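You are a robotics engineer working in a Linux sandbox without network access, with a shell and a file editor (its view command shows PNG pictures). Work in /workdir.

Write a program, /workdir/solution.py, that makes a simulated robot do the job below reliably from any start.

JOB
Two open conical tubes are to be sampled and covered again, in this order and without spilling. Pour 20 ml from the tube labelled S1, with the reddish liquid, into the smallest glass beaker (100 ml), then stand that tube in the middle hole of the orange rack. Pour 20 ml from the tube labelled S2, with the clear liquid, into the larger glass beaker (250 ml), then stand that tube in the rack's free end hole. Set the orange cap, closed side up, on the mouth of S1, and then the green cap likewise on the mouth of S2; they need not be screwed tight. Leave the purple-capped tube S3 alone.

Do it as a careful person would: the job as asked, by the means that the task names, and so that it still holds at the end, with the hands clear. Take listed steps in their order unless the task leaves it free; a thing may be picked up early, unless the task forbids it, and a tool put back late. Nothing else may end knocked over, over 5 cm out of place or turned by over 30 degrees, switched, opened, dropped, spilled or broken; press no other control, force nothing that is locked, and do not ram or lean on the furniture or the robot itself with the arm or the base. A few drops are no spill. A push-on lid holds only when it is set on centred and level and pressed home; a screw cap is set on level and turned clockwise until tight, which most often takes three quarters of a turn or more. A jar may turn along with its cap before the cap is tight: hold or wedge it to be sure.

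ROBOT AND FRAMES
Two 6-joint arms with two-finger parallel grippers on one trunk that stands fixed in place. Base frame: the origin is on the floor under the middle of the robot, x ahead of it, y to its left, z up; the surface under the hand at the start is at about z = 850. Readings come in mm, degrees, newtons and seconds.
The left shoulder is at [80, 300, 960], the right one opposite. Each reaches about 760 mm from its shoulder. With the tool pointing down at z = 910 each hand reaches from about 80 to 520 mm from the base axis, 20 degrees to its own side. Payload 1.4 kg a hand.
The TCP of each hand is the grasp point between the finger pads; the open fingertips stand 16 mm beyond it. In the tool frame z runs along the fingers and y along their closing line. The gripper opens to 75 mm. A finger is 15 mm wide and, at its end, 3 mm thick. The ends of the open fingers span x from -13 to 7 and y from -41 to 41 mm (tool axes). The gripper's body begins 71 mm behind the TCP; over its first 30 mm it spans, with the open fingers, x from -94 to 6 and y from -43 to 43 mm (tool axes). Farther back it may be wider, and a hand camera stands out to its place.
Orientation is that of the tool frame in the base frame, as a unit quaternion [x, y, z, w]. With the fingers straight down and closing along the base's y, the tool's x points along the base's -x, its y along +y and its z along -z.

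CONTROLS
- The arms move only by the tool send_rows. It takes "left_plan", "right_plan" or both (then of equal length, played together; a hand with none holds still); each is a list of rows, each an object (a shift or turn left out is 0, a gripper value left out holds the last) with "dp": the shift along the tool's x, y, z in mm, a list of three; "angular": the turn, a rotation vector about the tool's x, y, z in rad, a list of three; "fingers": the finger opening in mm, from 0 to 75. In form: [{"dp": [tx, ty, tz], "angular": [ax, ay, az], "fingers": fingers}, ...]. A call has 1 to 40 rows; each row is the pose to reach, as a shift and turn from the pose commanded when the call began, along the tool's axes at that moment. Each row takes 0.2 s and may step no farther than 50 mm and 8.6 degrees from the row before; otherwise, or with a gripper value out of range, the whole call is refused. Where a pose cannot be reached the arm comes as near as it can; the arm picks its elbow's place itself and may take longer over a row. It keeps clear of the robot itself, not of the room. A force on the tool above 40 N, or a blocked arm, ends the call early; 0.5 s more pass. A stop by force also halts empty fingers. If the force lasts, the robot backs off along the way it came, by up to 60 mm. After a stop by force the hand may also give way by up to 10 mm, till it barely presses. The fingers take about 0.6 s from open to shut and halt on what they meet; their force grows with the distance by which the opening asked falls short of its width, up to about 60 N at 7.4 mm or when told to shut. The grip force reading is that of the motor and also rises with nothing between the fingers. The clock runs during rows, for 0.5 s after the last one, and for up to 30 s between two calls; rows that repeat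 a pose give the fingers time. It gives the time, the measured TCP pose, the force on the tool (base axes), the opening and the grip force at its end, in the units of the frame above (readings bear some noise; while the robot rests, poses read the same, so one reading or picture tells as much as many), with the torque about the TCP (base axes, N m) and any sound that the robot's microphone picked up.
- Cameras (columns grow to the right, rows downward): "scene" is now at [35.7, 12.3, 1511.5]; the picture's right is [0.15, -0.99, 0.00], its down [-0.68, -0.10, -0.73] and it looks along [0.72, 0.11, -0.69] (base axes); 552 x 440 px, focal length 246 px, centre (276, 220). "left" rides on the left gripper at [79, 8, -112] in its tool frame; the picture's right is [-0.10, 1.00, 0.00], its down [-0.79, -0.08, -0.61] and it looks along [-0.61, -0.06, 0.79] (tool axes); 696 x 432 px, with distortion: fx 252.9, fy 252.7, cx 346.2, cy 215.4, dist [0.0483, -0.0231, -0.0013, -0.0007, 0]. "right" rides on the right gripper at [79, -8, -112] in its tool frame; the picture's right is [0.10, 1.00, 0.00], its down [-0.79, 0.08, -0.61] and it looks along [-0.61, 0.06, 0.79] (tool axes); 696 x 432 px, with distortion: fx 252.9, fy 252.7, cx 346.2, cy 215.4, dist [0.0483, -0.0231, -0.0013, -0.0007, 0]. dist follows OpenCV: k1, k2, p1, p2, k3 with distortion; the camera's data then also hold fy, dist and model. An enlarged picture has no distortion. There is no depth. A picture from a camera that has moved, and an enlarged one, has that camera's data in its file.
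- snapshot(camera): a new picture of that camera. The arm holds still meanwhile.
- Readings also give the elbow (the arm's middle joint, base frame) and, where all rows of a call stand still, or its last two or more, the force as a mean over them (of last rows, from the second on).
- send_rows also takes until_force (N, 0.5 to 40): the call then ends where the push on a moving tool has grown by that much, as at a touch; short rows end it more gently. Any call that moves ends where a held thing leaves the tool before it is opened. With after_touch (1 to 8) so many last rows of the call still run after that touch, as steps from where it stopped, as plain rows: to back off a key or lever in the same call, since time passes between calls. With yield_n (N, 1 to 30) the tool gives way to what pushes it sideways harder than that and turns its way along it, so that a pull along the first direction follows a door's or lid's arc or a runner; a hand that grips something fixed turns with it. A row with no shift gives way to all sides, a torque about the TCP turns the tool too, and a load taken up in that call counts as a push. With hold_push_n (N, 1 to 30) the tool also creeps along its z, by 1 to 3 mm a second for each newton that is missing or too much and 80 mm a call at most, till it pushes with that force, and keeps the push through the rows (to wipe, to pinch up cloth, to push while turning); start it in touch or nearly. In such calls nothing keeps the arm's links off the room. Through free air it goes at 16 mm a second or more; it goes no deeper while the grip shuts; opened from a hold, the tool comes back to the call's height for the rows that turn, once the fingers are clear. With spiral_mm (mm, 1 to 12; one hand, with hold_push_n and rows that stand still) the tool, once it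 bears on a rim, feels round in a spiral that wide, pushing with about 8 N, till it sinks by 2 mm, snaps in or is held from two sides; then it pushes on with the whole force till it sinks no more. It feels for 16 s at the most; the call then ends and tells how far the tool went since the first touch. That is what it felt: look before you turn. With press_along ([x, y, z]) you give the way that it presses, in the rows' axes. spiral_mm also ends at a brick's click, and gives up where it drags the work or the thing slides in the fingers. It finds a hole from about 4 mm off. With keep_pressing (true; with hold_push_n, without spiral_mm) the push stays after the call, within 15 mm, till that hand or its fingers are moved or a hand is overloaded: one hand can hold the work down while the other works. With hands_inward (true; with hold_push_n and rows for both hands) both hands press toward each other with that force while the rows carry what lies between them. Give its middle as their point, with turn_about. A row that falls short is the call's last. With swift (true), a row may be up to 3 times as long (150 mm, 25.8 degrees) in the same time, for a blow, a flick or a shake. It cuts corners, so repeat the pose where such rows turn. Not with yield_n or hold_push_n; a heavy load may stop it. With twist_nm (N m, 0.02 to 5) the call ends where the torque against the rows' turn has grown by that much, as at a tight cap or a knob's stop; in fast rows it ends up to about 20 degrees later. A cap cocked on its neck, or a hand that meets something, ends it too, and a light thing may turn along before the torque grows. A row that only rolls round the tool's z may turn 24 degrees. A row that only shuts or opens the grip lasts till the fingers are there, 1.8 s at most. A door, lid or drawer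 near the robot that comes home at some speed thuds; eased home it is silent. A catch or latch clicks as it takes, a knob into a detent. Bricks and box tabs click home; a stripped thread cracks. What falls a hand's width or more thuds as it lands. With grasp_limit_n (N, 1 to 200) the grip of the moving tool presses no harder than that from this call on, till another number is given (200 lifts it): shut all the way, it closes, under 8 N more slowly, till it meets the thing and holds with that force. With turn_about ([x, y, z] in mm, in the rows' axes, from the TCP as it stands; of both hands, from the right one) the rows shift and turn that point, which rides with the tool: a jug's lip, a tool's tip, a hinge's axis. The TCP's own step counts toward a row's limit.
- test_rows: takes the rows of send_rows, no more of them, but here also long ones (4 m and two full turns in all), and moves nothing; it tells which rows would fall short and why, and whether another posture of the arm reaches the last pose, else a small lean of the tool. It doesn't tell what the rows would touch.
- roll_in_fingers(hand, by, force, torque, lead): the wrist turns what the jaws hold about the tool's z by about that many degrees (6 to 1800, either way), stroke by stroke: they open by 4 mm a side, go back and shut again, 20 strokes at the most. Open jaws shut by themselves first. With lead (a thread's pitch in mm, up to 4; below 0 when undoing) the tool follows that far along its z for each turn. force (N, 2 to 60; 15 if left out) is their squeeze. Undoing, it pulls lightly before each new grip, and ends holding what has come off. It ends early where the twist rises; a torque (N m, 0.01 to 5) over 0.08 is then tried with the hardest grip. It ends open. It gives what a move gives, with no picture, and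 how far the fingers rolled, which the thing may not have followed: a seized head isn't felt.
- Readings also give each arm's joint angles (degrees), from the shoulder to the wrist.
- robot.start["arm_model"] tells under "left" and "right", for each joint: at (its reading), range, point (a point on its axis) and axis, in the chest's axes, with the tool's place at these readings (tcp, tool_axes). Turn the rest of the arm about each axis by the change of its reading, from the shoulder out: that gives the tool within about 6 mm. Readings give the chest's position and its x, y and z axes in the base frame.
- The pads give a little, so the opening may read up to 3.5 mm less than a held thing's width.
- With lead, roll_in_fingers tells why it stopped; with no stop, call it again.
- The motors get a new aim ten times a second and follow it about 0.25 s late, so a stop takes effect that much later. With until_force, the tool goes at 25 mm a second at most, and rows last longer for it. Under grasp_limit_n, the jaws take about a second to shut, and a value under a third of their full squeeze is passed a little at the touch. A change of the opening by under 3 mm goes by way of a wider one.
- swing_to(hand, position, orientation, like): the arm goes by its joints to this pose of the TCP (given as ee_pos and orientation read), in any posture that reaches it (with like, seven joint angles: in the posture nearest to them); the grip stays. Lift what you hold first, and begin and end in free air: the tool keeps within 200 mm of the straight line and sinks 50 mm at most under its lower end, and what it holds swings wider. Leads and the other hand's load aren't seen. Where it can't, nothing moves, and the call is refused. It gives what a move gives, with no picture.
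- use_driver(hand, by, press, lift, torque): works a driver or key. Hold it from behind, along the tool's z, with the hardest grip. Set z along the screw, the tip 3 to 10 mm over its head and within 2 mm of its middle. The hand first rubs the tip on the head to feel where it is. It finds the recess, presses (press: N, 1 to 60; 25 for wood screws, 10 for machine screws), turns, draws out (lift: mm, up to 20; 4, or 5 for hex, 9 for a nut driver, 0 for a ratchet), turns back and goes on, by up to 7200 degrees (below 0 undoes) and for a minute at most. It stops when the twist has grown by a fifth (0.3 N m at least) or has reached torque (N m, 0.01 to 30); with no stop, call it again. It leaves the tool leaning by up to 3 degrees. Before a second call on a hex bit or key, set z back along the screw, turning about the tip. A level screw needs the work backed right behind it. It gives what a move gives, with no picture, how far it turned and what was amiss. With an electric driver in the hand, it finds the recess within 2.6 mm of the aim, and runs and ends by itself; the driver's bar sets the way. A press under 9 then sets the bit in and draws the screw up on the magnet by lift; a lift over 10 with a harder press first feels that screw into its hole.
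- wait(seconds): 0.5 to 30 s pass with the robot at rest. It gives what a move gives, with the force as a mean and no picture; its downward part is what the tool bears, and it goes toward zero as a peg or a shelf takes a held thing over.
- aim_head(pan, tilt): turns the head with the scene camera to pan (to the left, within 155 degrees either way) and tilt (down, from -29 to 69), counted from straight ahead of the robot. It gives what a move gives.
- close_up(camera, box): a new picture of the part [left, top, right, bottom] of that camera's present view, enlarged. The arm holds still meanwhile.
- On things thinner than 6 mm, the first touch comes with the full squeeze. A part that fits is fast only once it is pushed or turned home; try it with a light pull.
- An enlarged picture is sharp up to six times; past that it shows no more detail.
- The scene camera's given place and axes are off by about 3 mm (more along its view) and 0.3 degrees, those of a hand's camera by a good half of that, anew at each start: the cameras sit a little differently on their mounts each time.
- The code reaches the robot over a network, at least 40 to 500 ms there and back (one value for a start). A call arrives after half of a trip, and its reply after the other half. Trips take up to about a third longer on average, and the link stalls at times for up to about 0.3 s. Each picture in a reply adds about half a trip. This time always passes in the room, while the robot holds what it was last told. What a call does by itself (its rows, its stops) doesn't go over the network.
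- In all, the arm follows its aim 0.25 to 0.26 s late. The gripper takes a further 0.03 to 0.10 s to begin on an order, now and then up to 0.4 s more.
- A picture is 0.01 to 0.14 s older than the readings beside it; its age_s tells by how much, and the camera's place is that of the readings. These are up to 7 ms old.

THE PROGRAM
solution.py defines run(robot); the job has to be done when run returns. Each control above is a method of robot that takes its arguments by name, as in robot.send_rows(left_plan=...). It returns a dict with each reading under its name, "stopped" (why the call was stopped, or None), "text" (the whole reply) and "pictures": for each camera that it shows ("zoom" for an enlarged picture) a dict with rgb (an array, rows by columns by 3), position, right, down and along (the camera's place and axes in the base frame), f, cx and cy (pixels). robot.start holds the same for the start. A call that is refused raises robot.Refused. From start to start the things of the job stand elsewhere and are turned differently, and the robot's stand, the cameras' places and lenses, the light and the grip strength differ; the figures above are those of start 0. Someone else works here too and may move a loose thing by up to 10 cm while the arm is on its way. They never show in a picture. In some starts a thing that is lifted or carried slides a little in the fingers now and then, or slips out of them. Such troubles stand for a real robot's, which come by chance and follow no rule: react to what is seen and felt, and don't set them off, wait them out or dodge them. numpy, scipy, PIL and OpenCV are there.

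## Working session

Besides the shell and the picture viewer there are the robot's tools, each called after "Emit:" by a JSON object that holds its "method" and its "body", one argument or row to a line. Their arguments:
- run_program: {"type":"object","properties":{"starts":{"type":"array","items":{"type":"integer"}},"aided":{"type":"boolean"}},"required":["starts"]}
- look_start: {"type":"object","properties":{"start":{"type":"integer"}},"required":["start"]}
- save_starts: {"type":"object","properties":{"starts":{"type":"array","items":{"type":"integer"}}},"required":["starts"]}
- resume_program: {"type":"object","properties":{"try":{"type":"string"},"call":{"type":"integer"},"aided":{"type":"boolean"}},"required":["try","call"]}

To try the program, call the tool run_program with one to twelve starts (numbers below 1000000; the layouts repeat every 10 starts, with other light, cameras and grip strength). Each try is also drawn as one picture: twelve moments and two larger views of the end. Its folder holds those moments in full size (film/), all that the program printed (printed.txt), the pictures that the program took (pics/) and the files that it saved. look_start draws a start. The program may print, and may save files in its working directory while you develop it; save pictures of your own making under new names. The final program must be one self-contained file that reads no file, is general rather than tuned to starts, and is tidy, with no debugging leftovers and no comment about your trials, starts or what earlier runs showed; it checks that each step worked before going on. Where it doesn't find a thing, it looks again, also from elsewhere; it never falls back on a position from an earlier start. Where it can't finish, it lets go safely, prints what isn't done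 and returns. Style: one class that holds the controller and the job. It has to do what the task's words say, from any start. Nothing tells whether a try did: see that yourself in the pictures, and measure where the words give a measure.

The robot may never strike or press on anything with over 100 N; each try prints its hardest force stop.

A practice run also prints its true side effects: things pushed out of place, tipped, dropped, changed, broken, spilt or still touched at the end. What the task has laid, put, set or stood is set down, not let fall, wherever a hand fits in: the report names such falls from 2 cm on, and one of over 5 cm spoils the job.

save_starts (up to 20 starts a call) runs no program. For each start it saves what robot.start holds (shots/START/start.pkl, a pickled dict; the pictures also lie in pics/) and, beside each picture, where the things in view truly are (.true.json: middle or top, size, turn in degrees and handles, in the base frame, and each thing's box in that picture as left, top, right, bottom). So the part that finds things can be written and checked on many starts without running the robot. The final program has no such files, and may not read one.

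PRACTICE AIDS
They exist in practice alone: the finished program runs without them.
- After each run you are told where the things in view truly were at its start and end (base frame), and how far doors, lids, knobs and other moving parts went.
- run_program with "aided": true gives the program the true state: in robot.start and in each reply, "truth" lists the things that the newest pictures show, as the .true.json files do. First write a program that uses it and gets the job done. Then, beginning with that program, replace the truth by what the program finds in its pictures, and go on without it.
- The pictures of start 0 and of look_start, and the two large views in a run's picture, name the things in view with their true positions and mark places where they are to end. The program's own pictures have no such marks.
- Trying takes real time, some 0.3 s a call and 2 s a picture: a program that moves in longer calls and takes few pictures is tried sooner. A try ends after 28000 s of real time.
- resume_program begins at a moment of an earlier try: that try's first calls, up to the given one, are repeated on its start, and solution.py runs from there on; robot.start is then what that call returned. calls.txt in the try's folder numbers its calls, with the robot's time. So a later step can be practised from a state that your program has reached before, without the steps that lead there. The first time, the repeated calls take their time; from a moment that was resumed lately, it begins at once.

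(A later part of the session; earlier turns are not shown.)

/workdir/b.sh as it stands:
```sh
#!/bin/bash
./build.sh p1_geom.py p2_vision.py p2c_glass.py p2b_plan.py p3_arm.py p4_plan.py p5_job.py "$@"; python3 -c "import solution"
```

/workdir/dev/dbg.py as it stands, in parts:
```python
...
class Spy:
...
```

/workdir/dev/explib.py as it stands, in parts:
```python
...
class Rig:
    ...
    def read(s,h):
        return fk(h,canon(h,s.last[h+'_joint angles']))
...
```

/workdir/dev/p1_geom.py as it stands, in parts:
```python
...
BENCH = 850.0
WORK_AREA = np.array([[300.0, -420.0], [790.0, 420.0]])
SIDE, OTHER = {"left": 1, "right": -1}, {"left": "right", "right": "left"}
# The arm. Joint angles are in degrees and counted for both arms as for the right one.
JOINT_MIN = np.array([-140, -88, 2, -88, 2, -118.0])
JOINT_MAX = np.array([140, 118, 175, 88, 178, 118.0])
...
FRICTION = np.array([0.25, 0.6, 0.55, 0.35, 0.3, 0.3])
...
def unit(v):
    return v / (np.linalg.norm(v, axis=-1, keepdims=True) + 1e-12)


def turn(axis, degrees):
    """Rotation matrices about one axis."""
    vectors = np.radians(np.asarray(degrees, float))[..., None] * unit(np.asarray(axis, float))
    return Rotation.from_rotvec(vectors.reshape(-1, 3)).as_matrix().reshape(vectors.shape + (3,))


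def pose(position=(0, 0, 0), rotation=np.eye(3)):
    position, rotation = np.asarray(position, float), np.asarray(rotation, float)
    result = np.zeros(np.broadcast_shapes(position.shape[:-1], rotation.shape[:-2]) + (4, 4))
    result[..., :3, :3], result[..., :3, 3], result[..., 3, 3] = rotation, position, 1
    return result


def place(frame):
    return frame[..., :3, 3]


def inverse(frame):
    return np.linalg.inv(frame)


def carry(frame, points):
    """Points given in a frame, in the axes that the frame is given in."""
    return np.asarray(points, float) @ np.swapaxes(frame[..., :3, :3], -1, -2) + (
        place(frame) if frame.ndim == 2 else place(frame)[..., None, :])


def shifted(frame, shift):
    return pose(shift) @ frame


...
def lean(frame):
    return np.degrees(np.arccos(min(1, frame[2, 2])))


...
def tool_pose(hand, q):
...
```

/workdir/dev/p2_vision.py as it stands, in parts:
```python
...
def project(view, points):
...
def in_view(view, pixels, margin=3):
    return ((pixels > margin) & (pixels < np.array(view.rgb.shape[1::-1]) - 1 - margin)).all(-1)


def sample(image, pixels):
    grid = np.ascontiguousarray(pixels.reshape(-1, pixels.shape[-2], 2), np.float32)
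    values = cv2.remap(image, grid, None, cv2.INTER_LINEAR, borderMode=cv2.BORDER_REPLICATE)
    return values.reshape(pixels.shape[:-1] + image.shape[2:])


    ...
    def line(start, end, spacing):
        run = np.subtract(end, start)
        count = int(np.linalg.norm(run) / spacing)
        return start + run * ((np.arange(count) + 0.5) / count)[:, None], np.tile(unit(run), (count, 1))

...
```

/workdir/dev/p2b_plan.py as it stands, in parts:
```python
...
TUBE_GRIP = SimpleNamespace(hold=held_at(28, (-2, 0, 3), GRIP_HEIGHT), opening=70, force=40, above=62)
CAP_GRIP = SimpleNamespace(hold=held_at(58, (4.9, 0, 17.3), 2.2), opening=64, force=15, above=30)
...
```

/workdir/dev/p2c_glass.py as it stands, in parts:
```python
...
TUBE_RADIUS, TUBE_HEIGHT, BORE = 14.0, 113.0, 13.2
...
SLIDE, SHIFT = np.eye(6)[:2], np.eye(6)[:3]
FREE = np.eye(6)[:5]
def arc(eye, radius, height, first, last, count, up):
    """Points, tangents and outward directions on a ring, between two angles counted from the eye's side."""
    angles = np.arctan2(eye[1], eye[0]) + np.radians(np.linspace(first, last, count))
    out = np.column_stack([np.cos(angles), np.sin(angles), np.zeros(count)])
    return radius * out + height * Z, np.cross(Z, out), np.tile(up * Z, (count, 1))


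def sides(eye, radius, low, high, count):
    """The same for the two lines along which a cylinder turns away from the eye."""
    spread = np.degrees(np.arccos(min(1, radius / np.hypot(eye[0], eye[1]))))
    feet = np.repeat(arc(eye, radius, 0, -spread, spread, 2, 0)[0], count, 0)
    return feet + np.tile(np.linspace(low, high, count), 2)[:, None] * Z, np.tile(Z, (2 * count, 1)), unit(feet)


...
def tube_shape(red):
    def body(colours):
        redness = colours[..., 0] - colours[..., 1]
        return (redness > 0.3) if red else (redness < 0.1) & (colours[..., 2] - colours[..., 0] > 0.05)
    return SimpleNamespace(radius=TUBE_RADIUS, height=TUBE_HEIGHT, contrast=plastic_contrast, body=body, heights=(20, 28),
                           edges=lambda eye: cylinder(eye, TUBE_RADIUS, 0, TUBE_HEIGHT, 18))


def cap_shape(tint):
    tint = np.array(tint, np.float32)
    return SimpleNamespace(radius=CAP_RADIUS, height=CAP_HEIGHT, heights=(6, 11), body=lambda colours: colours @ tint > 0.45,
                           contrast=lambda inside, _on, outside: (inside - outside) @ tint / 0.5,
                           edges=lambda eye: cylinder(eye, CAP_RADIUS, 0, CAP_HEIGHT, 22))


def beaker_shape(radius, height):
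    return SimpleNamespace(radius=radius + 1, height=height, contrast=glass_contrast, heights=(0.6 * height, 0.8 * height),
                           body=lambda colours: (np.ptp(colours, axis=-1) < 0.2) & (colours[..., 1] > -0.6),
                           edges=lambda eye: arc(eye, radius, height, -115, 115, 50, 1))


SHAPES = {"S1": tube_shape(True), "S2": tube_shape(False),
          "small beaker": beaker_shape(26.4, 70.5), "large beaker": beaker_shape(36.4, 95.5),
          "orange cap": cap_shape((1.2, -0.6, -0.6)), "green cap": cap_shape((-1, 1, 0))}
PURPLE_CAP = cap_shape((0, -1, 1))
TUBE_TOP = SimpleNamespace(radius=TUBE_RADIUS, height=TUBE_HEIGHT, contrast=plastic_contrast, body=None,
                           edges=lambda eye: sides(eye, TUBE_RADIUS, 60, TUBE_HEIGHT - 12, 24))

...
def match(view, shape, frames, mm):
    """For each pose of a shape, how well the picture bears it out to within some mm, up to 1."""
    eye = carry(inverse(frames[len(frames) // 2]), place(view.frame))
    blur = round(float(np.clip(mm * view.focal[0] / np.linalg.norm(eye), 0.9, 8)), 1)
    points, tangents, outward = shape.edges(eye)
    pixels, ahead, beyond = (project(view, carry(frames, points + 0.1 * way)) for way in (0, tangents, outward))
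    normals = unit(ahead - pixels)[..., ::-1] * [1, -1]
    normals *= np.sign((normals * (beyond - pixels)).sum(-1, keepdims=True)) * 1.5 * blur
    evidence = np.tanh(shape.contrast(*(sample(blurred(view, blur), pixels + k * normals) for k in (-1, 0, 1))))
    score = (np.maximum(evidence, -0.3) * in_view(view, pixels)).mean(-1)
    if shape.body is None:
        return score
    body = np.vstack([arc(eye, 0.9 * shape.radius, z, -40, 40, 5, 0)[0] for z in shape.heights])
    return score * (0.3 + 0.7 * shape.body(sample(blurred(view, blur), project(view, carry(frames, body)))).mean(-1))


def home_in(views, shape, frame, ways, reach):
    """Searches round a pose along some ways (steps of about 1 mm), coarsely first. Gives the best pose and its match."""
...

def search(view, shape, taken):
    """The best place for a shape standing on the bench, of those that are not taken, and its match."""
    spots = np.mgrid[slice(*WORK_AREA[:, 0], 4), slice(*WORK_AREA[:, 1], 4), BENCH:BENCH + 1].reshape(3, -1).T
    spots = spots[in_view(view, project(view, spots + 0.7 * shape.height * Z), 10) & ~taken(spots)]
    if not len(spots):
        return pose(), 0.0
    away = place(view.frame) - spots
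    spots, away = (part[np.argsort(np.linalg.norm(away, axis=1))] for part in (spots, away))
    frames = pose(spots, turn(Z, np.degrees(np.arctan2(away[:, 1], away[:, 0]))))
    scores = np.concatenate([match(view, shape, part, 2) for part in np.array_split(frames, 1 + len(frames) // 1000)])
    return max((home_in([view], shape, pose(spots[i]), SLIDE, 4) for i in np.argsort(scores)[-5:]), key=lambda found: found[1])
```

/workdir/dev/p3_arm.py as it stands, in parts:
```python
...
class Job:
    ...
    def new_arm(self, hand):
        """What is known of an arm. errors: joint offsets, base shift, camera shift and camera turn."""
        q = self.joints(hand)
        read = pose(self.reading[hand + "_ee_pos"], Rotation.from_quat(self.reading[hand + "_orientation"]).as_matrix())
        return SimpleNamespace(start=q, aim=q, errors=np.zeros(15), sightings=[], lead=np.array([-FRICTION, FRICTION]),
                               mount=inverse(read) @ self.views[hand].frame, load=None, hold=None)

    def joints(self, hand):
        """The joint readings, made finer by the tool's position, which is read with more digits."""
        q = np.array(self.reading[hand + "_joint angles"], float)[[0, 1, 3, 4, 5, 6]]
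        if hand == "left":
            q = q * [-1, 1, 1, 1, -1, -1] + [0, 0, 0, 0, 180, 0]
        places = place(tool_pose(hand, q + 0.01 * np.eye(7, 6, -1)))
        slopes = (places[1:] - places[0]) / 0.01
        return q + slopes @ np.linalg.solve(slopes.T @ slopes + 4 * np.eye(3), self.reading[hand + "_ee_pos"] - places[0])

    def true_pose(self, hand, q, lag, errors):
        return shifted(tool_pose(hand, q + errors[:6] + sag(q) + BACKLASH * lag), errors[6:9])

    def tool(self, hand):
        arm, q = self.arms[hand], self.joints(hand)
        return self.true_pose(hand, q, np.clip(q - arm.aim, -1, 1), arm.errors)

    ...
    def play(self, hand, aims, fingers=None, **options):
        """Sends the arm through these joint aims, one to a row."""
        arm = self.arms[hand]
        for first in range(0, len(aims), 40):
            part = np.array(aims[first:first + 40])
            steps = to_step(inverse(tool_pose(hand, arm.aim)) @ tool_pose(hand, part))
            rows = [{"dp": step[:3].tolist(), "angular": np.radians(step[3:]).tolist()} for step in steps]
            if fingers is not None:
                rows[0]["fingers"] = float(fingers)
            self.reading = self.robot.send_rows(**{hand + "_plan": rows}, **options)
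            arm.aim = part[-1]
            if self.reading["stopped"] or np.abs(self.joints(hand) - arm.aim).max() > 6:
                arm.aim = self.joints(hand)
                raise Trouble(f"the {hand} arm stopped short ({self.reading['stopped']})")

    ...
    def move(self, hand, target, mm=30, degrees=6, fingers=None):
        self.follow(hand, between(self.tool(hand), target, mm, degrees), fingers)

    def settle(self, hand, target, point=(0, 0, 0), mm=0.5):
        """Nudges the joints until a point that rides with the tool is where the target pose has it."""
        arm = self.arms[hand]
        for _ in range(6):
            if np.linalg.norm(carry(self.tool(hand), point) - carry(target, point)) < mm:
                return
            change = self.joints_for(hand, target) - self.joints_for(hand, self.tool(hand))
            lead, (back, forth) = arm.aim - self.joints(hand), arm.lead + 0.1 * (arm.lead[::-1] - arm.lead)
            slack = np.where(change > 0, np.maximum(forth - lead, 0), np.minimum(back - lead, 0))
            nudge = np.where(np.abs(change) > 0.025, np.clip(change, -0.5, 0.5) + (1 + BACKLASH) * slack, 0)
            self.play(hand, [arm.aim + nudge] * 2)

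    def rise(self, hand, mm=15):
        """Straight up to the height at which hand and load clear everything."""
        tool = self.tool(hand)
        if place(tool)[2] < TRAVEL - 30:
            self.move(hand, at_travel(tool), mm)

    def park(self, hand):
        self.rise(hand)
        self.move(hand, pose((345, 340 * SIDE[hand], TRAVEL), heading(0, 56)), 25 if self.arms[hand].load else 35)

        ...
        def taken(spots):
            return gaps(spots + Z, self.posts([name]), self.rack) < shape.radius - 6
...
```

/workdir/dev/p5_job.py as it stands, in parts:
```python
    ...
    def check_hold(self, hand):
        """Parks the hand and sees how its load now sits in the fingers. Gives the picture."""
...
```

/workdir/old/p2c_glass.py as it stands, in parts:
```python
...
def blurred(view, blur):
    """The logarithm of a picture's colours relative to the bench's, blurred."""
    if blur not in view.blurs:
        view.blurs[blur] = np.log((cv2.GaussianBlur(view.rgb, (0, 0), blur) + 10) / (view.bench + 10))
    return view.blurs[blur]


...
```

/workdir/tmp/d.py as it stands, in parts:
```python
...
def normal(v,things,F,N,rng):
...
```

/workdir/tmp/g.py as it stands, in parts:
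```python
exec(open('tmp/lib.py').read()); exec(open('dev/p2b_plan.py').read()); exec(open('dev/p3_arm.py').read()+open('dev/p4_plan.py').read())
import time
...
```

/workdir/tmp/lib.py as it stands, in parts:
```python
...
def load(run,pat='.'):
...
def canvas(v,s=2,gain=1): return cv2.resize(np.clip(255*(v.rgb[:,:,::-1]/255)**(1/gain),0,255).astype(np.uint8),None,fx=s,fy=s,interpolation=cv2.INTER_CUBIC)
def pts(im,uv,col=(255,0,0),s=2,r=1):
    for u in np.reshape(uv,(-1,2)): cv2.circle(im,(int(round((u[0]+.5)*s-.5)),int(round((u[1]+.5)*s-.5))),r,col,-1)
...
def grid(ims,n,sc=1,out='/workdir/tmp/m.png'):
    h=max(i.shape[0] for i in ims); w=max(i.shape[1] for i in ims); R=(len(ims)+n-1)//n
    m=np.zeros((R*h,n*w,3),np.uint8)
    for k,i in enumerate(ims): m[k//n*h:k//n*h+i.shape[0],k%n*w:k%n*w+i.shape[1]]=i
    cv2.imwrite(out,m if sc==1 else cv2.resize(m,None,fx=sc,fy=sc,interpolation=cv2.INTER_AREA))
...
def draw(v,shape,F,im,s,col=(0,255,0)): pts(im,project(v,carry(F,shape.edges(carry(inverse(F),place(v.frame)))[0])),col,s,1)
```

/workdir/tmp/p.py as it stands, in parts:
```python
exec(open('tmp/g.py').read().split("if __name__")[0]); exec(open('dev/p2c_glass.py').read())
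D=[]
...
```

Emit:
{"method": "run_program", "body": {
  "starts": [7],
  "aided": true
}}

```text
start 7: the program ran to its end; ended at 62 s after 45 calls; force stops 0; side effects: none; picture: runs/013_start7/film.png
truly, at the start (base frame, mm): sample tube middle [531.0, -212.0, 906.0], turned 173.0 degrees; beaker middle [589.0, -108.0, 886.0], turned -177.0 degrees; tube rack hole 3 top [430.0, 0.0, 854.0], turned -90.0 degrees; sample tube middle [541.0, 204.0, 906.0], turned -24.0 degrees; beaker middle [651.0, 91.0, 898.0], turned -77.0 degrees; tube rack hole 1 top [430.0, 84.0, 854.0], turned -90.0 degrees; tube cap middle [460.0, 180.0, 856.0], turned -90.0 degrees; tube cap middle [480.0, 250.0, 856.0], turned -90.0 degrees; sample tube middle [430.0, -84.0, 910.0], turned -90.0 degrees; tube cap middle [430.0, -84.0, 964.0], turned -90.0 degrees; tube rack middle [430.0, 0.0, 877.0], turned -90.0 degrees; tip drawer middle [575.0, 500.0, 716.0], slid to 0.0 (shut 0.0, open 380.0); sponge middle [750.0, -240.0, 866.0]; lab cleaner bottle trigger middle [743.0, -345.0, 1030.0], turned to -0.0 degrees (shut 0.0, open 20.0); lab cleaner bottle middle [770.0, -360.0, 962.0], turned -30.0 degrees; pipette stand middle [740.0, 500.0, 959.0], turned -90.0 degrees
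truly, at the end (base frame, mm): sample tube middle [531.0, -212.0, 906.0], turned 173.0 degrees; beaker middle [589.0, -108.0, 886.0], turned -177.0 degrees; tube rack hole 3 top [430.0, 0.0, 854.0], turned -90.0 degrees; sample tube middle [541.0, 204.0, 906.0], turned -24.0 degrees; beaker middle [651.0, 91.0, 898.0], turned -77.0 degrees; tube rack hole 1 top [430.0, 84.0, 854.0], turned -90.0 degrees; tube cap middle [460.0, 180.0, 856.0], turned -90.0 degrees; tube cap middle [480.0, 250.0, 856.0], turned -90.0 degrees; tube cap middle [430.0, -84.0, 964.0], turned -90.0 degrees; sample tube middle [430.0, -84.0, 910.0], turned -90.0 degrees; tube rack middle [430.0, 0.0, 877.0], turned -90.0 degrees; tip drawer middle [575.0, 500.0, 716.0], slid to 0.0 (shut 0.0, open 380.0); dial middle [780.0, -130.0, 898.0], turned to 0.0 degrees (shut 0.0, open 355.0); hand pipette middle [740.0, 500.0, 985.0], turned -90.0 degrees; kitchen timer middle [780.0, -130.0, 867.0], turned -90.0 degrees; pipette stand middle [740.0, 500.0, 959.0], turned -90.0 degrees
truly, parts that move: tip drawer slides from 0 (shut) to 380 (open) mm: 0 at the start, 0 to 0 on the way, 0 at the end; lab cleaner bottle trigger turns from 0 (shut) to 20 (open) degrees: -0 at the start, -0 to -0 on the way, -0 at the end; dial turns from 0 (shut) to 355 (open) degrees: 0 at the start, 0 to 0 on the way, 0 at the end
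```

```bash
cd /workdir; python3 - <<'E'
import pickle,numpy as np,glob
np.set_printoptions(precision=2,suppress=True,linewidth=170,formatter={'float':lambda x:f'{x:5.2f}'})
R=pickle.load(open(sorted(glob.glob('runs/*/r.pkl'))[-1],'rb'))
for t,a,q,qr,tm in R: print(f'{t:>2} {a[0]-R[0][1][0]:5.2f}',q-R[0][2],a-q)
E
```

```text
 0  0.00 [ 0.00  0.00  0.00  0.00  0.00  0.00] [-0.32  0.44  0.79 -0.92 -0.47 -0.18]
 w  0.00 [-0.01  0.03  0.02 -0.04  0.00 -0.00] [-0.31  0.41  0.77 -0.88 -0.47 -0.18]
 w  0.00 [-0.02  0.04  0.04 -0.02  0.01 -0.00] [-0.29  0.40  0.74 -0.89 -0.48 -0.18]
 1  0.15 [-0.02  0.02  0.87 -0.70  0.01 -0.00] [-0.15  0.57  0.06 -0.07 -0.32 -0.03]
 1  0.30 [-0.03  0.23  0.82 -0.54 -0.09 -0.00] [ 0.01  0.50  0.26 -0.08 -0.08  0.12]
 1  0.45 [ 0.16  0.38  0.87 -0.62 -0.09  0.10] [-0.03  0.51  0.37  0.15  0.07  0.17]
 1  0.60 [ 0.18  0.60  1.16 -0.51 -0.10  0.10] [ 0.10  0.43  0.23  0.19  0.23  0.32]
 1  0.75 [ 0.26  0.79  1.15 -0.11  0.21  0.50] [ 0.17  0.40  0.39 -0.06  0.07  0.07]
 1  0.90 [ 0.47  0.78  1.62 -0.25  0.31  0.60] [ 0.11  0.55  0.07  0.23  0.12  0.12]
 1  1.05 [ 0.46  1.08  1.60  0.20  0.31  0.60] [ 0.27  0.41  0.24 -0.07  0.27  0.27]
 1  1.20 [ 0.56  1.22  1.65  0.26  0.32  0.80] [ 0.32  0.42  0.34  0.03  0.42  0.23]
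 1  1.35 [ 0.67  1.35  1.87  0.49  0.41  0.80] [ 0.37  0.43  0.27 -0.06  0.47  0.37]
 1  1.50 [ 0.92  1.41  2.33  0.34  0.69  0.90] [ 0.26  0.53 -0.04  0.24  0.34  0.42]
 1  1.65 [ 1.05  1.41  2.35  0.39  0.92  1.20] [ 0.28  0.68  0.09  0.34  0.27  0.28]
 1  1.80 [ 1.26  1.64  2.32  0.46  1.01  1.10] [ 0.22  0.60  0.26  0.42  0.32  0.52]
 w  1.80 [ 1.27  1.64  2.35  0.48  1.01  1.10] [ 0.21  0.60  0.24  0.40  0.32  0.52]
-1  1.65 [ 1.27  1.76  2.33  0.76  1.01  1.10] [ 0.06  0.33  0.11 -0.03  0.17  0.37]
-1  1.50 [ 1.08  1.74  2.33  0.57  0.91  1.20] [ 0.10  0.20 -0.05  0.01  0.12  0.12]
-1  1.35 [ 1.10  1.75  2.33  0.56  0.90  1.20] [-0.07  0.03 -0.20 -0.13 -0.02 -0.03]
-1  1.20 [ 1.06  1.78  2.31  0.21  0.91  1.20] [-0.18 -0.14 -0.33  0.07 -0.18 -0.18]
-1  1.05 [ 0.92  1.77  2.27  0.19  0.79  1.20] [-0.19 -0.28 -0.44 -0.06 -0.21 -0.33]
-1  0.90 [ 0.94  1.75  2.23  0.17  0.89  1.00] [-0.35 -0.41 -0.55 -0.18 -0.46 -0.28]
-1  0.75 [ 0.52  1.76  2.15 -0.02  0.29  0.80] [-0.09 -0.57 -0.62 -0.15 -0.01 -0.23]
-1  0.60 [ 0.46  1.64  2.00 -0.09  0.31  0.80] [-0.18 -0.60 -0.61 -0.23 -0.18 -0.38]
-1  0.45 [ 0.43  1.54  1.67 -0.11  0.29  0.70] [-0.30 -0.65 -0.43 -0.36 -0.31 -0.43]
-1  0.30 [ 0.31  1.53  1.37 -0.20  0.29  0.50] [-0.33 -0.79 -0.28 -0.41 -0.46 -0.38]
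-1  0.15 [ 0.02  1.48  1.25 -0.33 -0.21  0.00] [-0.19 -0.89 -0.32 -0.44 -0.11 -0.03]
-1  0.00 [-0.10  1.31  1.29 -0.88 -0.20  0.00] [-0.22 -0.87 -0.51 -0.04 -0.27 -0.18]
-1 -0.15 [-0.20  1.16  1.03 -0.94 -0.30 -0.20] [-0.26 -0.87 -0.39 -0.13 -0.32 -0.13]
-1 -0.30 [-0.36  0.93  0.77 -1.00 -0.38 -0.30] [-0.26 -0.79 -0.28 -0.21 -0.39 -0.17]
-1 -0.45 [-0.47  0.74  0.45 -1.12 -0.41 -0.40] [-0.30 -0.75 -0.12 -0.25 -0.51 -0.23]
-1 -0.60 [-0.83  0.76  0.39 -1.19 -1.19 -0.60] [-0.09 -0.92 -0.21 -0.32  0.12 -0.18]
 w -0.60 [-0.84  0.75  0.37 -1.21 -1.19 -0.60] [-0.08 -0.92 -0.18 -0.31  0.12 -0.18]
 1 -0.30 [-0.77  0.69  0.44 -1.41 -1.11 -0.60] [ 0.16 -0.55  0.04  0.19  0.34  0.12]
 1  0.00 [-0.48  0.75  0.47 -1.01 -0.41 -0.40] [ 0.17 -0.31  0.32  0.09 -0.06  0.22]
 1  0.30 [-0.22  0.73  0.58 -0.79 -0.30 -0.20] [ 0.20  0.00  0.50  0.18  0.13  0.32]
 1  0.60 [ 0.05  0.76  1.17 -0.71 -0.22  0.00] [ 0.23  0.28  0.21  0.39  0.35  0.42]
 1  0.90 [ 0.36  0.91  1.25 -0.31  0.31  0.60] [ 0.22  0.43  0.44  0.30  0.12  0.12]
 1  1.20 [ 0.72  1.15  1.69  0.10  0.49  0.60] [ 0.16  0.49  0.30  0.18  0.24  0.42]
 1  1.50 [ 0.95  1.55  1.87  0.19  0.92  1.20] [ 0.23  0.39  0.42  0.39  0.12  0.13]
 1  1.80 [ 1.21  1.87  2.01  0.61  1.09  1.30] [ 0.27  0.37  0.58  0.27  0.24  0.32]
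 w  1.80 [ 1.24  1.86  2.03  0.66  1.12  1.29] [ 0.24  0.37  0.56  0.22  0.21  0.33]
```

```bash
cd /workdir; python3 - <<'E'
import re
s=open('dev/p3_arm.py').read()
s=s.replace('''        return SimpleNamespace(start=q, aim=q, errors=np.zeros(15), sightings=[], lead=np.array([-FRICTION, FRICTION]),
                               mount=inverse(read) @ self.views[hand].frame, load=None, hold=None)''',
'''        return SimpleNamespace(start=q, aim=q, lag=np.zeros(6), lead=np.array([-FRICTION, FRICTION]), errors=np.zeros(15),
                               sightings=[], mount=inverse(read) @ self.views[hand].frame, load=None, hold=None)''')
s=s.replace('''        arm, q = self.arms[hand], self.joints(hand)
        return self.true_pose(hand, q, np.clip(q - arm.aim, -1, 1), arm.errors)''','''        return self.true_pose(hand, self.joints(hand), self.arms[hand].lag, self.arms[hand].errors)''')
s=s.replace('''            q = self.joints(hand)
            arm.sightings.append((q, np.clip(q - arm.aim, -1, 1), inverse(view.frame) @ fit.frame,
                                  np.linalg.cholesky(inverse(noise))))''','''            arm.sightings.append((self.joints(hand), arm.lag, inverse(view.frame) @ fit.frame, np.linalg.cholesky(inverse(noise))))''')
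s=s.replace('''            self.reading = self.robot.send_rows(**{hand + "_plan": rows}, **options)
            arm.aim = part[-1]
            if self.reading["stopped"] or np.abs(self.joints(hand) - arm.aim).max() > 6:
                arm.aim = self.joints(hand)
''','''            before = self.joints(hand)
            self.reading = self.robot.send_rows(**{hand + "_plan": rows}, **options)
            arm.aim, q = part[-1], self.joints(hand)
            arm.lag = np.where(np.abs(q - before) > 0.08, np.clip(q - arm.aim, -0.6, 0.6), arm.lag)
            if self.reading["stopped"] or np.abs(q - arm.aim).max() > 6:
                arm.aim = q
''')
a=s.index('    def settle('); b=s.index('    def rise(')
s=s[:a]+'''    def slopes(self, hand, point):
        """How a point that rides with the tool moves for one degree of each joint."""
        places = carry(tool_pose(hand, self.joints(hand) + 0.01 * np.eye(7, 6, -1)), [point])[:, 0]
        return (places[1:] - places[0]) / 0.01

    def nudge(self, hand, change, rows=2):
        """Turns some joints a little; the others get aims at which their friction holds them still."""
        arm, q = self.arms[hand], self.joints(hand)
        (back, forth), lead = arm.lead, arm.aim - q
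        lead = np.select([change > 0, change < 0], [np.maximum(lead, forth), np.minimum(lead, back)], (back + forth) / 2)
        self.play(hand, np.linspace(arm.aim, q + change + lead, rows)[1:].tolist() + [q + change + lead])

    def settle(self, hand, target, point=(0, 0, 0), mm=1.0):
        """Brings a point that rides with the tool to where a target pose has it.

        The joints stick and slip, so as few as can do it take part: one each for sideways, up and ahead.
        """
        for attempt in range(10):
            miss, slopes = carry(target, point) - carry(self.tool(hand), point), self.slopes(hand, point)
            if np.linalg.norm(miss * [1, 1, 0.6]) < mm * (1 + attempt / 15):
                return
            for used in ([PAN, SHOULDER, PITCH], [ROLL, SHOULDER, PITCH]):
                turns = np.linalg.solve(slopes[used].T, miss)
                if abs(turns[0]) > 0.25:
                    break
            change = np.zeros(6)
            change[used] = np.clip(turns, -1.5, 1.5) * (np.abs(turns) * np.linalg.norm(slopes[used], axis=1) > 0.55 * mm)
            self.nudge(hand, change)

    def dip(self, hand, point, mm):
        """Lowers a point that rides with the tool by the shoulder alone, which keeps it on its line."""
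        self.nudge(hand, np.eye(6)[SHOULDER] * mm / -self.slopes(hand, point)[SHOULDER, 2], 3 + int(mm / 2))

'''+s[b:]
s=s.replace('''        places = place(tool_pose(hand, q + 0.01 * np.eye(7, 6, -1)))''','''        places = place(tool_pose(hand, q + 0.01 * np.eye(7, 6, -1)))''')
open('dev/p3_arm.py','w').write(s)
s=open('dev/p1_geom.py').read()
s=s.replace("JOINT_MIN =","PAN, SHOULDER, PITCH, ROLL = 0, 1, 3, 5\nJOINT_MIN =",1)
open('dev/p1_geom.py','w').write(s)
E
cat > dev/e8.py <<'E'
def run(robot):
    j=J[0]=Job(Spy(robot)); rng=np.random.default_rng(1); np.set_printoptions(precision=2)
    for h in SIDE: j.move(h,shifted(j.tool(h),120*Z))
    for h,hold,z in (('right',TUBE_GRIP.hold,1030),('left',CAP_GRIP.hold,1020)):
        if h=='left': j.park('right')
        T0=pose((0,0,0),turn(Z,-45*SIDE[h]))@inverse(hold); T0[:3,3]=(430,20*SIDE[h],z); p=place(hold)
        j.move(h,shifted(T0,30*Z))
        for k in range(7):
            j.move(h,shifted(T0,14*Z),10); T=shifted(T0,rng.normal(0,2,3)); j.move(h,T,10); n=j.robot.n
            e0=carry(j.tool(h),p)-carry(T,p); j.settle(h,T,p,.55); e1=carry(j.tool(h),p)-carry(T,p); n=j.robot.n-n
            j.dip(h,p,9); print(e0,n,e1,round(lean(j.tool(h)@hold),1),'dip',carry(j.tool(h),p)-carry(T,p))
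    print(j.arms['right'].lead,j.arms['left'].lead)
E
./b.sh dbg.py e8.py
```

```text
(no output)
```

Emit:
{"method": "run_program", "body": {
  "starts": [7],
  "aided": true
}}

```text
start 7: the program ran to its end; ended at 146 s after 100 calls; force stops 0; side effects: none; picture: runs/014_start7/film.png
truly, at the start (base frame, mm): sample tube middle [531.0, -212.0, 906.0], turned 173.0 degrees; beaker middle [589.0, -108.0, 886.0], turned -177.0 degrees; tube rack hole 3 top [430.0, 0.0, 854.0], turned -90.0 degrees; sample tube middle [541.0, 204.0, 906.0], turned -24.0 degrees; beaker middle [651.0, 91.0, 898.0], turned -77.0 degrees; tube rack hole 1 top [430.0, 84.0, 854.0], turned -90.0 degrees; tube cap middle [460.0, 180.0, 856.0], turned -90.0 degrees; tube cap middle [480.0, 250.0, 856.0], turned -90.0 degrees; sample tube middle [430.0, -84.0, 910.0], turned -90.0 degrees; tube cap middle [430.0, -84.0, 964.0], turned -90.0 degrees; tube rack middle [430.0, 0.0, 877.0], turned -90.0 degrees; tip drawer middle [575.0, 500.0, 716.0], slid to 0.0 (shut 0.0, open 380.0); sponge middle [750.0, -240.0, 866.0]; lab cleaner bottle trigger middle [743.0, -345.0, 1030.0], turned to -0.0 degrees (shut 0.0, open 20.0); lab cleaner bottle middle [770.0, -360.0, 962.0], turned -30.0 degrees; pipette stand middle [740.0, 500.0, 959.0], turned -90.0 degrees
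truly, at the end (base frame, mm): sample tube middle [531.0, -212.0, 906.0], turned 173.0 degrees; beaker middle [589.0, -108.0, 886.0], turned -177.0 degrees; tube rack hole 3 top [430.0, 0.0, 854.0], turned -90.0 degrees; sample tube middle [541.0, 204.0, 906.0], turned -24.0 degrees; beaker middle [651.0, 91.0, 898.0], turned -77.0 degrees; tube rack hole 1 top [430.0, 84.0, 854.0], turned -90.0 degrees; tube cap middle [460.0, 180.0, 856.0], turned -90.0 degrees; tube cap middle [480.0, 250.0, 856.0], turned -90.0 degrees; tube cap middle [430.0, -84.0, 964.0], turned -90.0 degrees; tube rack middle [430.0, 0.0, 877.0], turned -90.0 degrees; sample tube middle [430.0, -84.0, 910.0], turned -90.0 degrees; dial middle [780.0, -130.0, 898.0], turned to 0.0 degrees (shut 0.0, open 355.0); lab cleaner bottle trigger middle [743.0, -345.0, 1030.0], turned to -0.0 degrees (shut 0.0, open 20.0); kitchen timer middle [780.0, -130.0, 867.0], turned -90.0 degrees; sponge middle [750.0, -240.0, 866.0]
truly, parts that move: tip drawer slides from 0 (shut) to 380 (open) mm: 0 at the start, 0 to 0 on the way, 0 at the end; lab cleaner bottle trigger turns from 0 (shut) to 20 (open) degrees: -0 at the start, -0 to -0 on the way, -0 at the end; dial turns from 0 (shut) to 355 (open) degrees: 0 at the start, 0 to 0 on the way, 0 at the end
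[ 1.07 -2.87 -0.57] 3 [ 0.4  -0.17 -0.11] 1.0 dip [ 0.1   0.76 -9.58]
[ 0.95 -0.65  3.67] 8 [0.74 0.23 0.33] 1.4 dip [ 1.61  0.2  -8.57]
[ 0.83 -0.06 -0.33] 7 [-0.01 -0.1  -0.19] 1.6 dip [-0.42  0.74 -9.48]
[1.65 0.74 1.05] 2 [ 0.33 -0.1  -0.01] 1.3 dip [ 0.99  0.29 -7.32]
[-0.77  0.28  2.61] 3 [-0.55  0.22 -0.28] 1.1 dip [-0.74 -0.14 -9.  ]
[-0.55 -0.6   0.45] 1 [-0.06  0.31 -0.08] 1.3 dip [  0.18   0.48 -10.17]
[0.34 1.95 2.73] 2 [ 0.07 -0.03  0.54] 1.4 dip [ 0.   -0.66 -9.07]
[-0.74  0.31 -1.92] 4 [ 0.05  0.23 -0.6 ] 1.6 dip [  0.72   0.31 -10.11]
[-0.69  0.06 -1.  ] 5 [ 0.34 -0.41  0.53] 1.3 dip [ 0.05 -0.96 -9.14]
[ 1.97  0.92 -1.3 ] 3 [ 0.21 -0.34  0.43] 1.1 dip [ 0.52 -1.4  -7.76]
[0.02 1.06 1.37] 7 [ 0.07 -0.32  0.45] 0.9 dip [ 0.25 -0.25 -7.82]
[0.17 0.83 1.14] 1 [ 0.03 -0.28  0.1 ] 1.3 dip [ -0.07  -0.71 -10.26]
[-0.91 -0.14  0.98] 1 [-0.28  0.23  0.7 ] 0.8 dip [ 1.41  0.08 -8.22]
[-0.16 -0.59  1.04] 5 [0.52 0.04 0.44] 0.7 dip [ 0.56  0.59 -7.47]
[[-0.26 -0.76 -0.52 -0.41 -0.26 -0.24]
 [ 0.19  0.48  0.48  0.33  0.12  0.09]] [[-0.22 -1.01 -0.24 -0.61 -0.27 -0.16]
 [ 0.21  0.49  0.62  0.11  0.19  0.22]]
```

```bash
cd /workdir; python3 - <<'E'
s=open('dev/p2c_glass.py').read()
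s=s.replace('''    blur = round(float(np.clip(mm * view.focal[0] / np.linalg.norm(eye), 0.9, 8)), 1)
    points, tangents, outward = shape.edges(eye)
    pixels, ahead, beyond = (project(view, carry(frames, points + 0.1 * way)) for way in (0, tangents, outward))
    normals = unit(ahead - pixels)[..., ::-1] * [1, -1]
    normals *= np.sign((normals * (beyond - pixels)).sum(-1, keepdims=True)) * 1.5 * blur
    evidence = np.tanh(shape.contrast(*(sample(blurred(view, blur), pixels + k * normals) for k in (-1, 0, 1))))
    score = (np.maximum(evidence, -0.3) * in_view(view, pixels)).mean(-1)
    if shape.body is None:
        return score
    body = np.vstack([arc(eye, 0.9 * shape.radius, z, -40, 40, 5, 0)[0] for z in shape.heights])
    return score * (0.3 + 0.7 * shape.body(sample(blurred(view, blur), project(view, carry(frames, body)))).mean(-1))
''','''    blur = round(float(np.clip(max(mm, 0.25) * view.focal[0] / np.linalg.norm(eye), 0.9, 8)), 1)
    points, tangents, outward = shape.edges(eye)
    pixels, ahead, beyond = (project(view, carry(frames, points + 0.1 * way)) for way in (0, tangents, outward))
    normals = unit(ahead - pixels)[..., ::-1] * [1, -1]
    normals *= np.sign((normals * (beyond - pixels)).sum(-1, keepdims=True)) * 1.5 * blur
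    evidence = np.tanh(shape.contrast(*(sample(blurred(view, blur), pixels + k * normals) for k in (-1, 0, 1))))
    return (np.maximum(evidence, -0.3) * in_view(view, pixels)).mean(-1)
''')
a=s.index('def search(')
s=s[:a]+'''def search(view, shape, taken):
    """The best place for a shape standing on the bench, of those that are not taken, and its match."""
    spots = np.mgrid[slice(*WORK_AREA[:, 0], 4), slice(*WORK_AREA[:, 1], 4), BENCH:BENCH + 1].reshape(3, -1).T
    spots = spots[in_view(view, project(view, spots + 0.7 * shape.height * Z), 10) & ~taken(spots)]
    if not len(spots):
        return pose(), 0.0
    spots = spots[np.argsort(np.linalg.norm(place(view.frame) - spots, axis=1))]
    away = place(view.frame) - spots
    frames = pose(spots, turn(Z, np.degrees(np.arctan2(away[:, 1], away[:, 0]))))
    body = np.vstack([arc(X, 0.9 * shape.radius, z, -40, 40, 5, 0)[0] for z in shape.body_heights])
    coloured = 0.25 + 0.75 * shape.body(sample(blurred(view, 1), project(view, carry(frames, body)))).mean(-1)
    scores = coloured * np.concatenate([match(view, shape, part, 2) for part in np.array_split(frames, 1 + len(frames) // 1000)])
    best = [(*home_in([view], shape, pose(spots[i]), SLIDE, 4), coloured[i]) for i in np.argsort(scores)[-6:]]
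    return max(((frame, score * colour) for frame, score, colour in best), key=lambda found: found[1])


def liquid_level(view, frame, low, high):
    """The height on a tube's axis of the liquid's surface, which shows as a darker oval, and how plain it is."""
    out = turn(Z, np.arange(0, 360, 5)) @ X
    out -= np.outer(out @ frame[2, :3] / frame[2, 2], Z)
    surface = SimpleNamespace(edges=lambda eye: (BORE * out, np.roll(out, 1, 0) - np.roll(out, -1, 0), out),
                              contrast=lambda inside, _on, outside: (outside - inside)[..., 1] / 0.12)
    levels = np.arange(low, high, 0.1)
    scores = match(view, surface, frame @ pose(levels[:, None] * Z), 0.5)
    best = scores.argmax()
    return levels[best], scores[best], scores[np.abs(levels - levels[best]) > 3].max()
'''
s=s.replace("body=body, heights=(20, 28)","body=body, body_heights=(20, 28)").replace("heights=(6, 11)","body_heights=(6, 11)").replace("heights=(0.6 * height, 0.8 * height)","body_heights=(1.1 * height, 1.3 * height)")
s=s.replace('''TUBE_TOP = SimpleNamespace(radius=TUBE_RADIUS, height=TUBE_HEIGHT, contrast=plastic_contrast, body=None,
                           edges=lambda eye: sides(eye, TUBE_RADIUS, 60, TUBE_HEIGHT - 12, 24))''','''TUBE_TOP = SimpleNamespace(radius=TUBE_RADIUS, height=TUBE_HEIGHT, contrast=plastic_contrast,
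                           edges=lambda eye: sides(eye, TUBE_RADIUS, 60, TUBE_HEIGHT - 6, 24))''')
open('dev/p2c_glass.py','w').write(s)
E
cat > tmp/r.py <<'E'
exec(open('/workdir/tmp/lib.py').read())
L=load('012_start7',r"z (level S2 68|above|.*check_hold.*'S)")
ims=[]
for e in L:
    v=e['view']; h=e['cam']; n='S1' if 'S1' in e['label'] else 'S2'
    G=e['loose'][n] if 'above' in e['tag'] else e['tool'][h]@e['hold'][h]
    F,sc=home_in([v],SHAPES[n],G,SHIFT if 'above' in e['tag'] else FREE,6)
    lv=liquid_level(v,F,22,95); print(e['label'][-40:],round(sc,2),round(lean(F),1),np.array(lv))
    im=canvas(v,1.3); out=turn(Z,np.arange(0,360,15))@X; out-=np.outer(out@F[2,:3]/F[2,2],Z)
    pts(im,project(v,carry(F,BORE*out+lv[0]*Z)),(0,255,255),1.3); draw(v,SHAPES[n],F,im,1.3); ims.append(im[::-1,::-1][:,330:580])
grid(ims,6)
E
python3 tmp/r.py
```

```text
63 right z above S1 [] 0.75 0.0 [23.1   0.53  0.44]
 z dispense/check_hold/check_hold ['S1'] 0.49 33.0 [81.7   0.59  0.48]
 z dispense/check_hold/check_hold ['S1'] 0.62 32.5 [40.    0.53  0.5 ]
 z dispense/check_hold/check_hold ['S1'] 0.61 32.4 [38.7   0.52  0.51]
230 left z above S2 [] 0.75 0.0 [75.7   0.64  0.24]
 z dispense/check_hold/check_hold ['S2'] 0.54 30.8 [76.5   0.39  0.16]
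265 left z level S2 68 ['S2'] 0.69 40.9 [75.5   0.43  0.14]
 z dispense/check_hold/check_hold ['S2'] 0.53 28.1 [60.    0.73  0.12]
292 left z level S2 68 ['S2'] 0.66 38.6 [59.8   0.67  0.09]
 z dispense/check_hold/check_hold ['S2'] 0.52 23.9 [52.6   0.76  0.23]
319 left z level S2 68 ['S2'] 0.61 30.4 [53.8   0.8   0.17]
```

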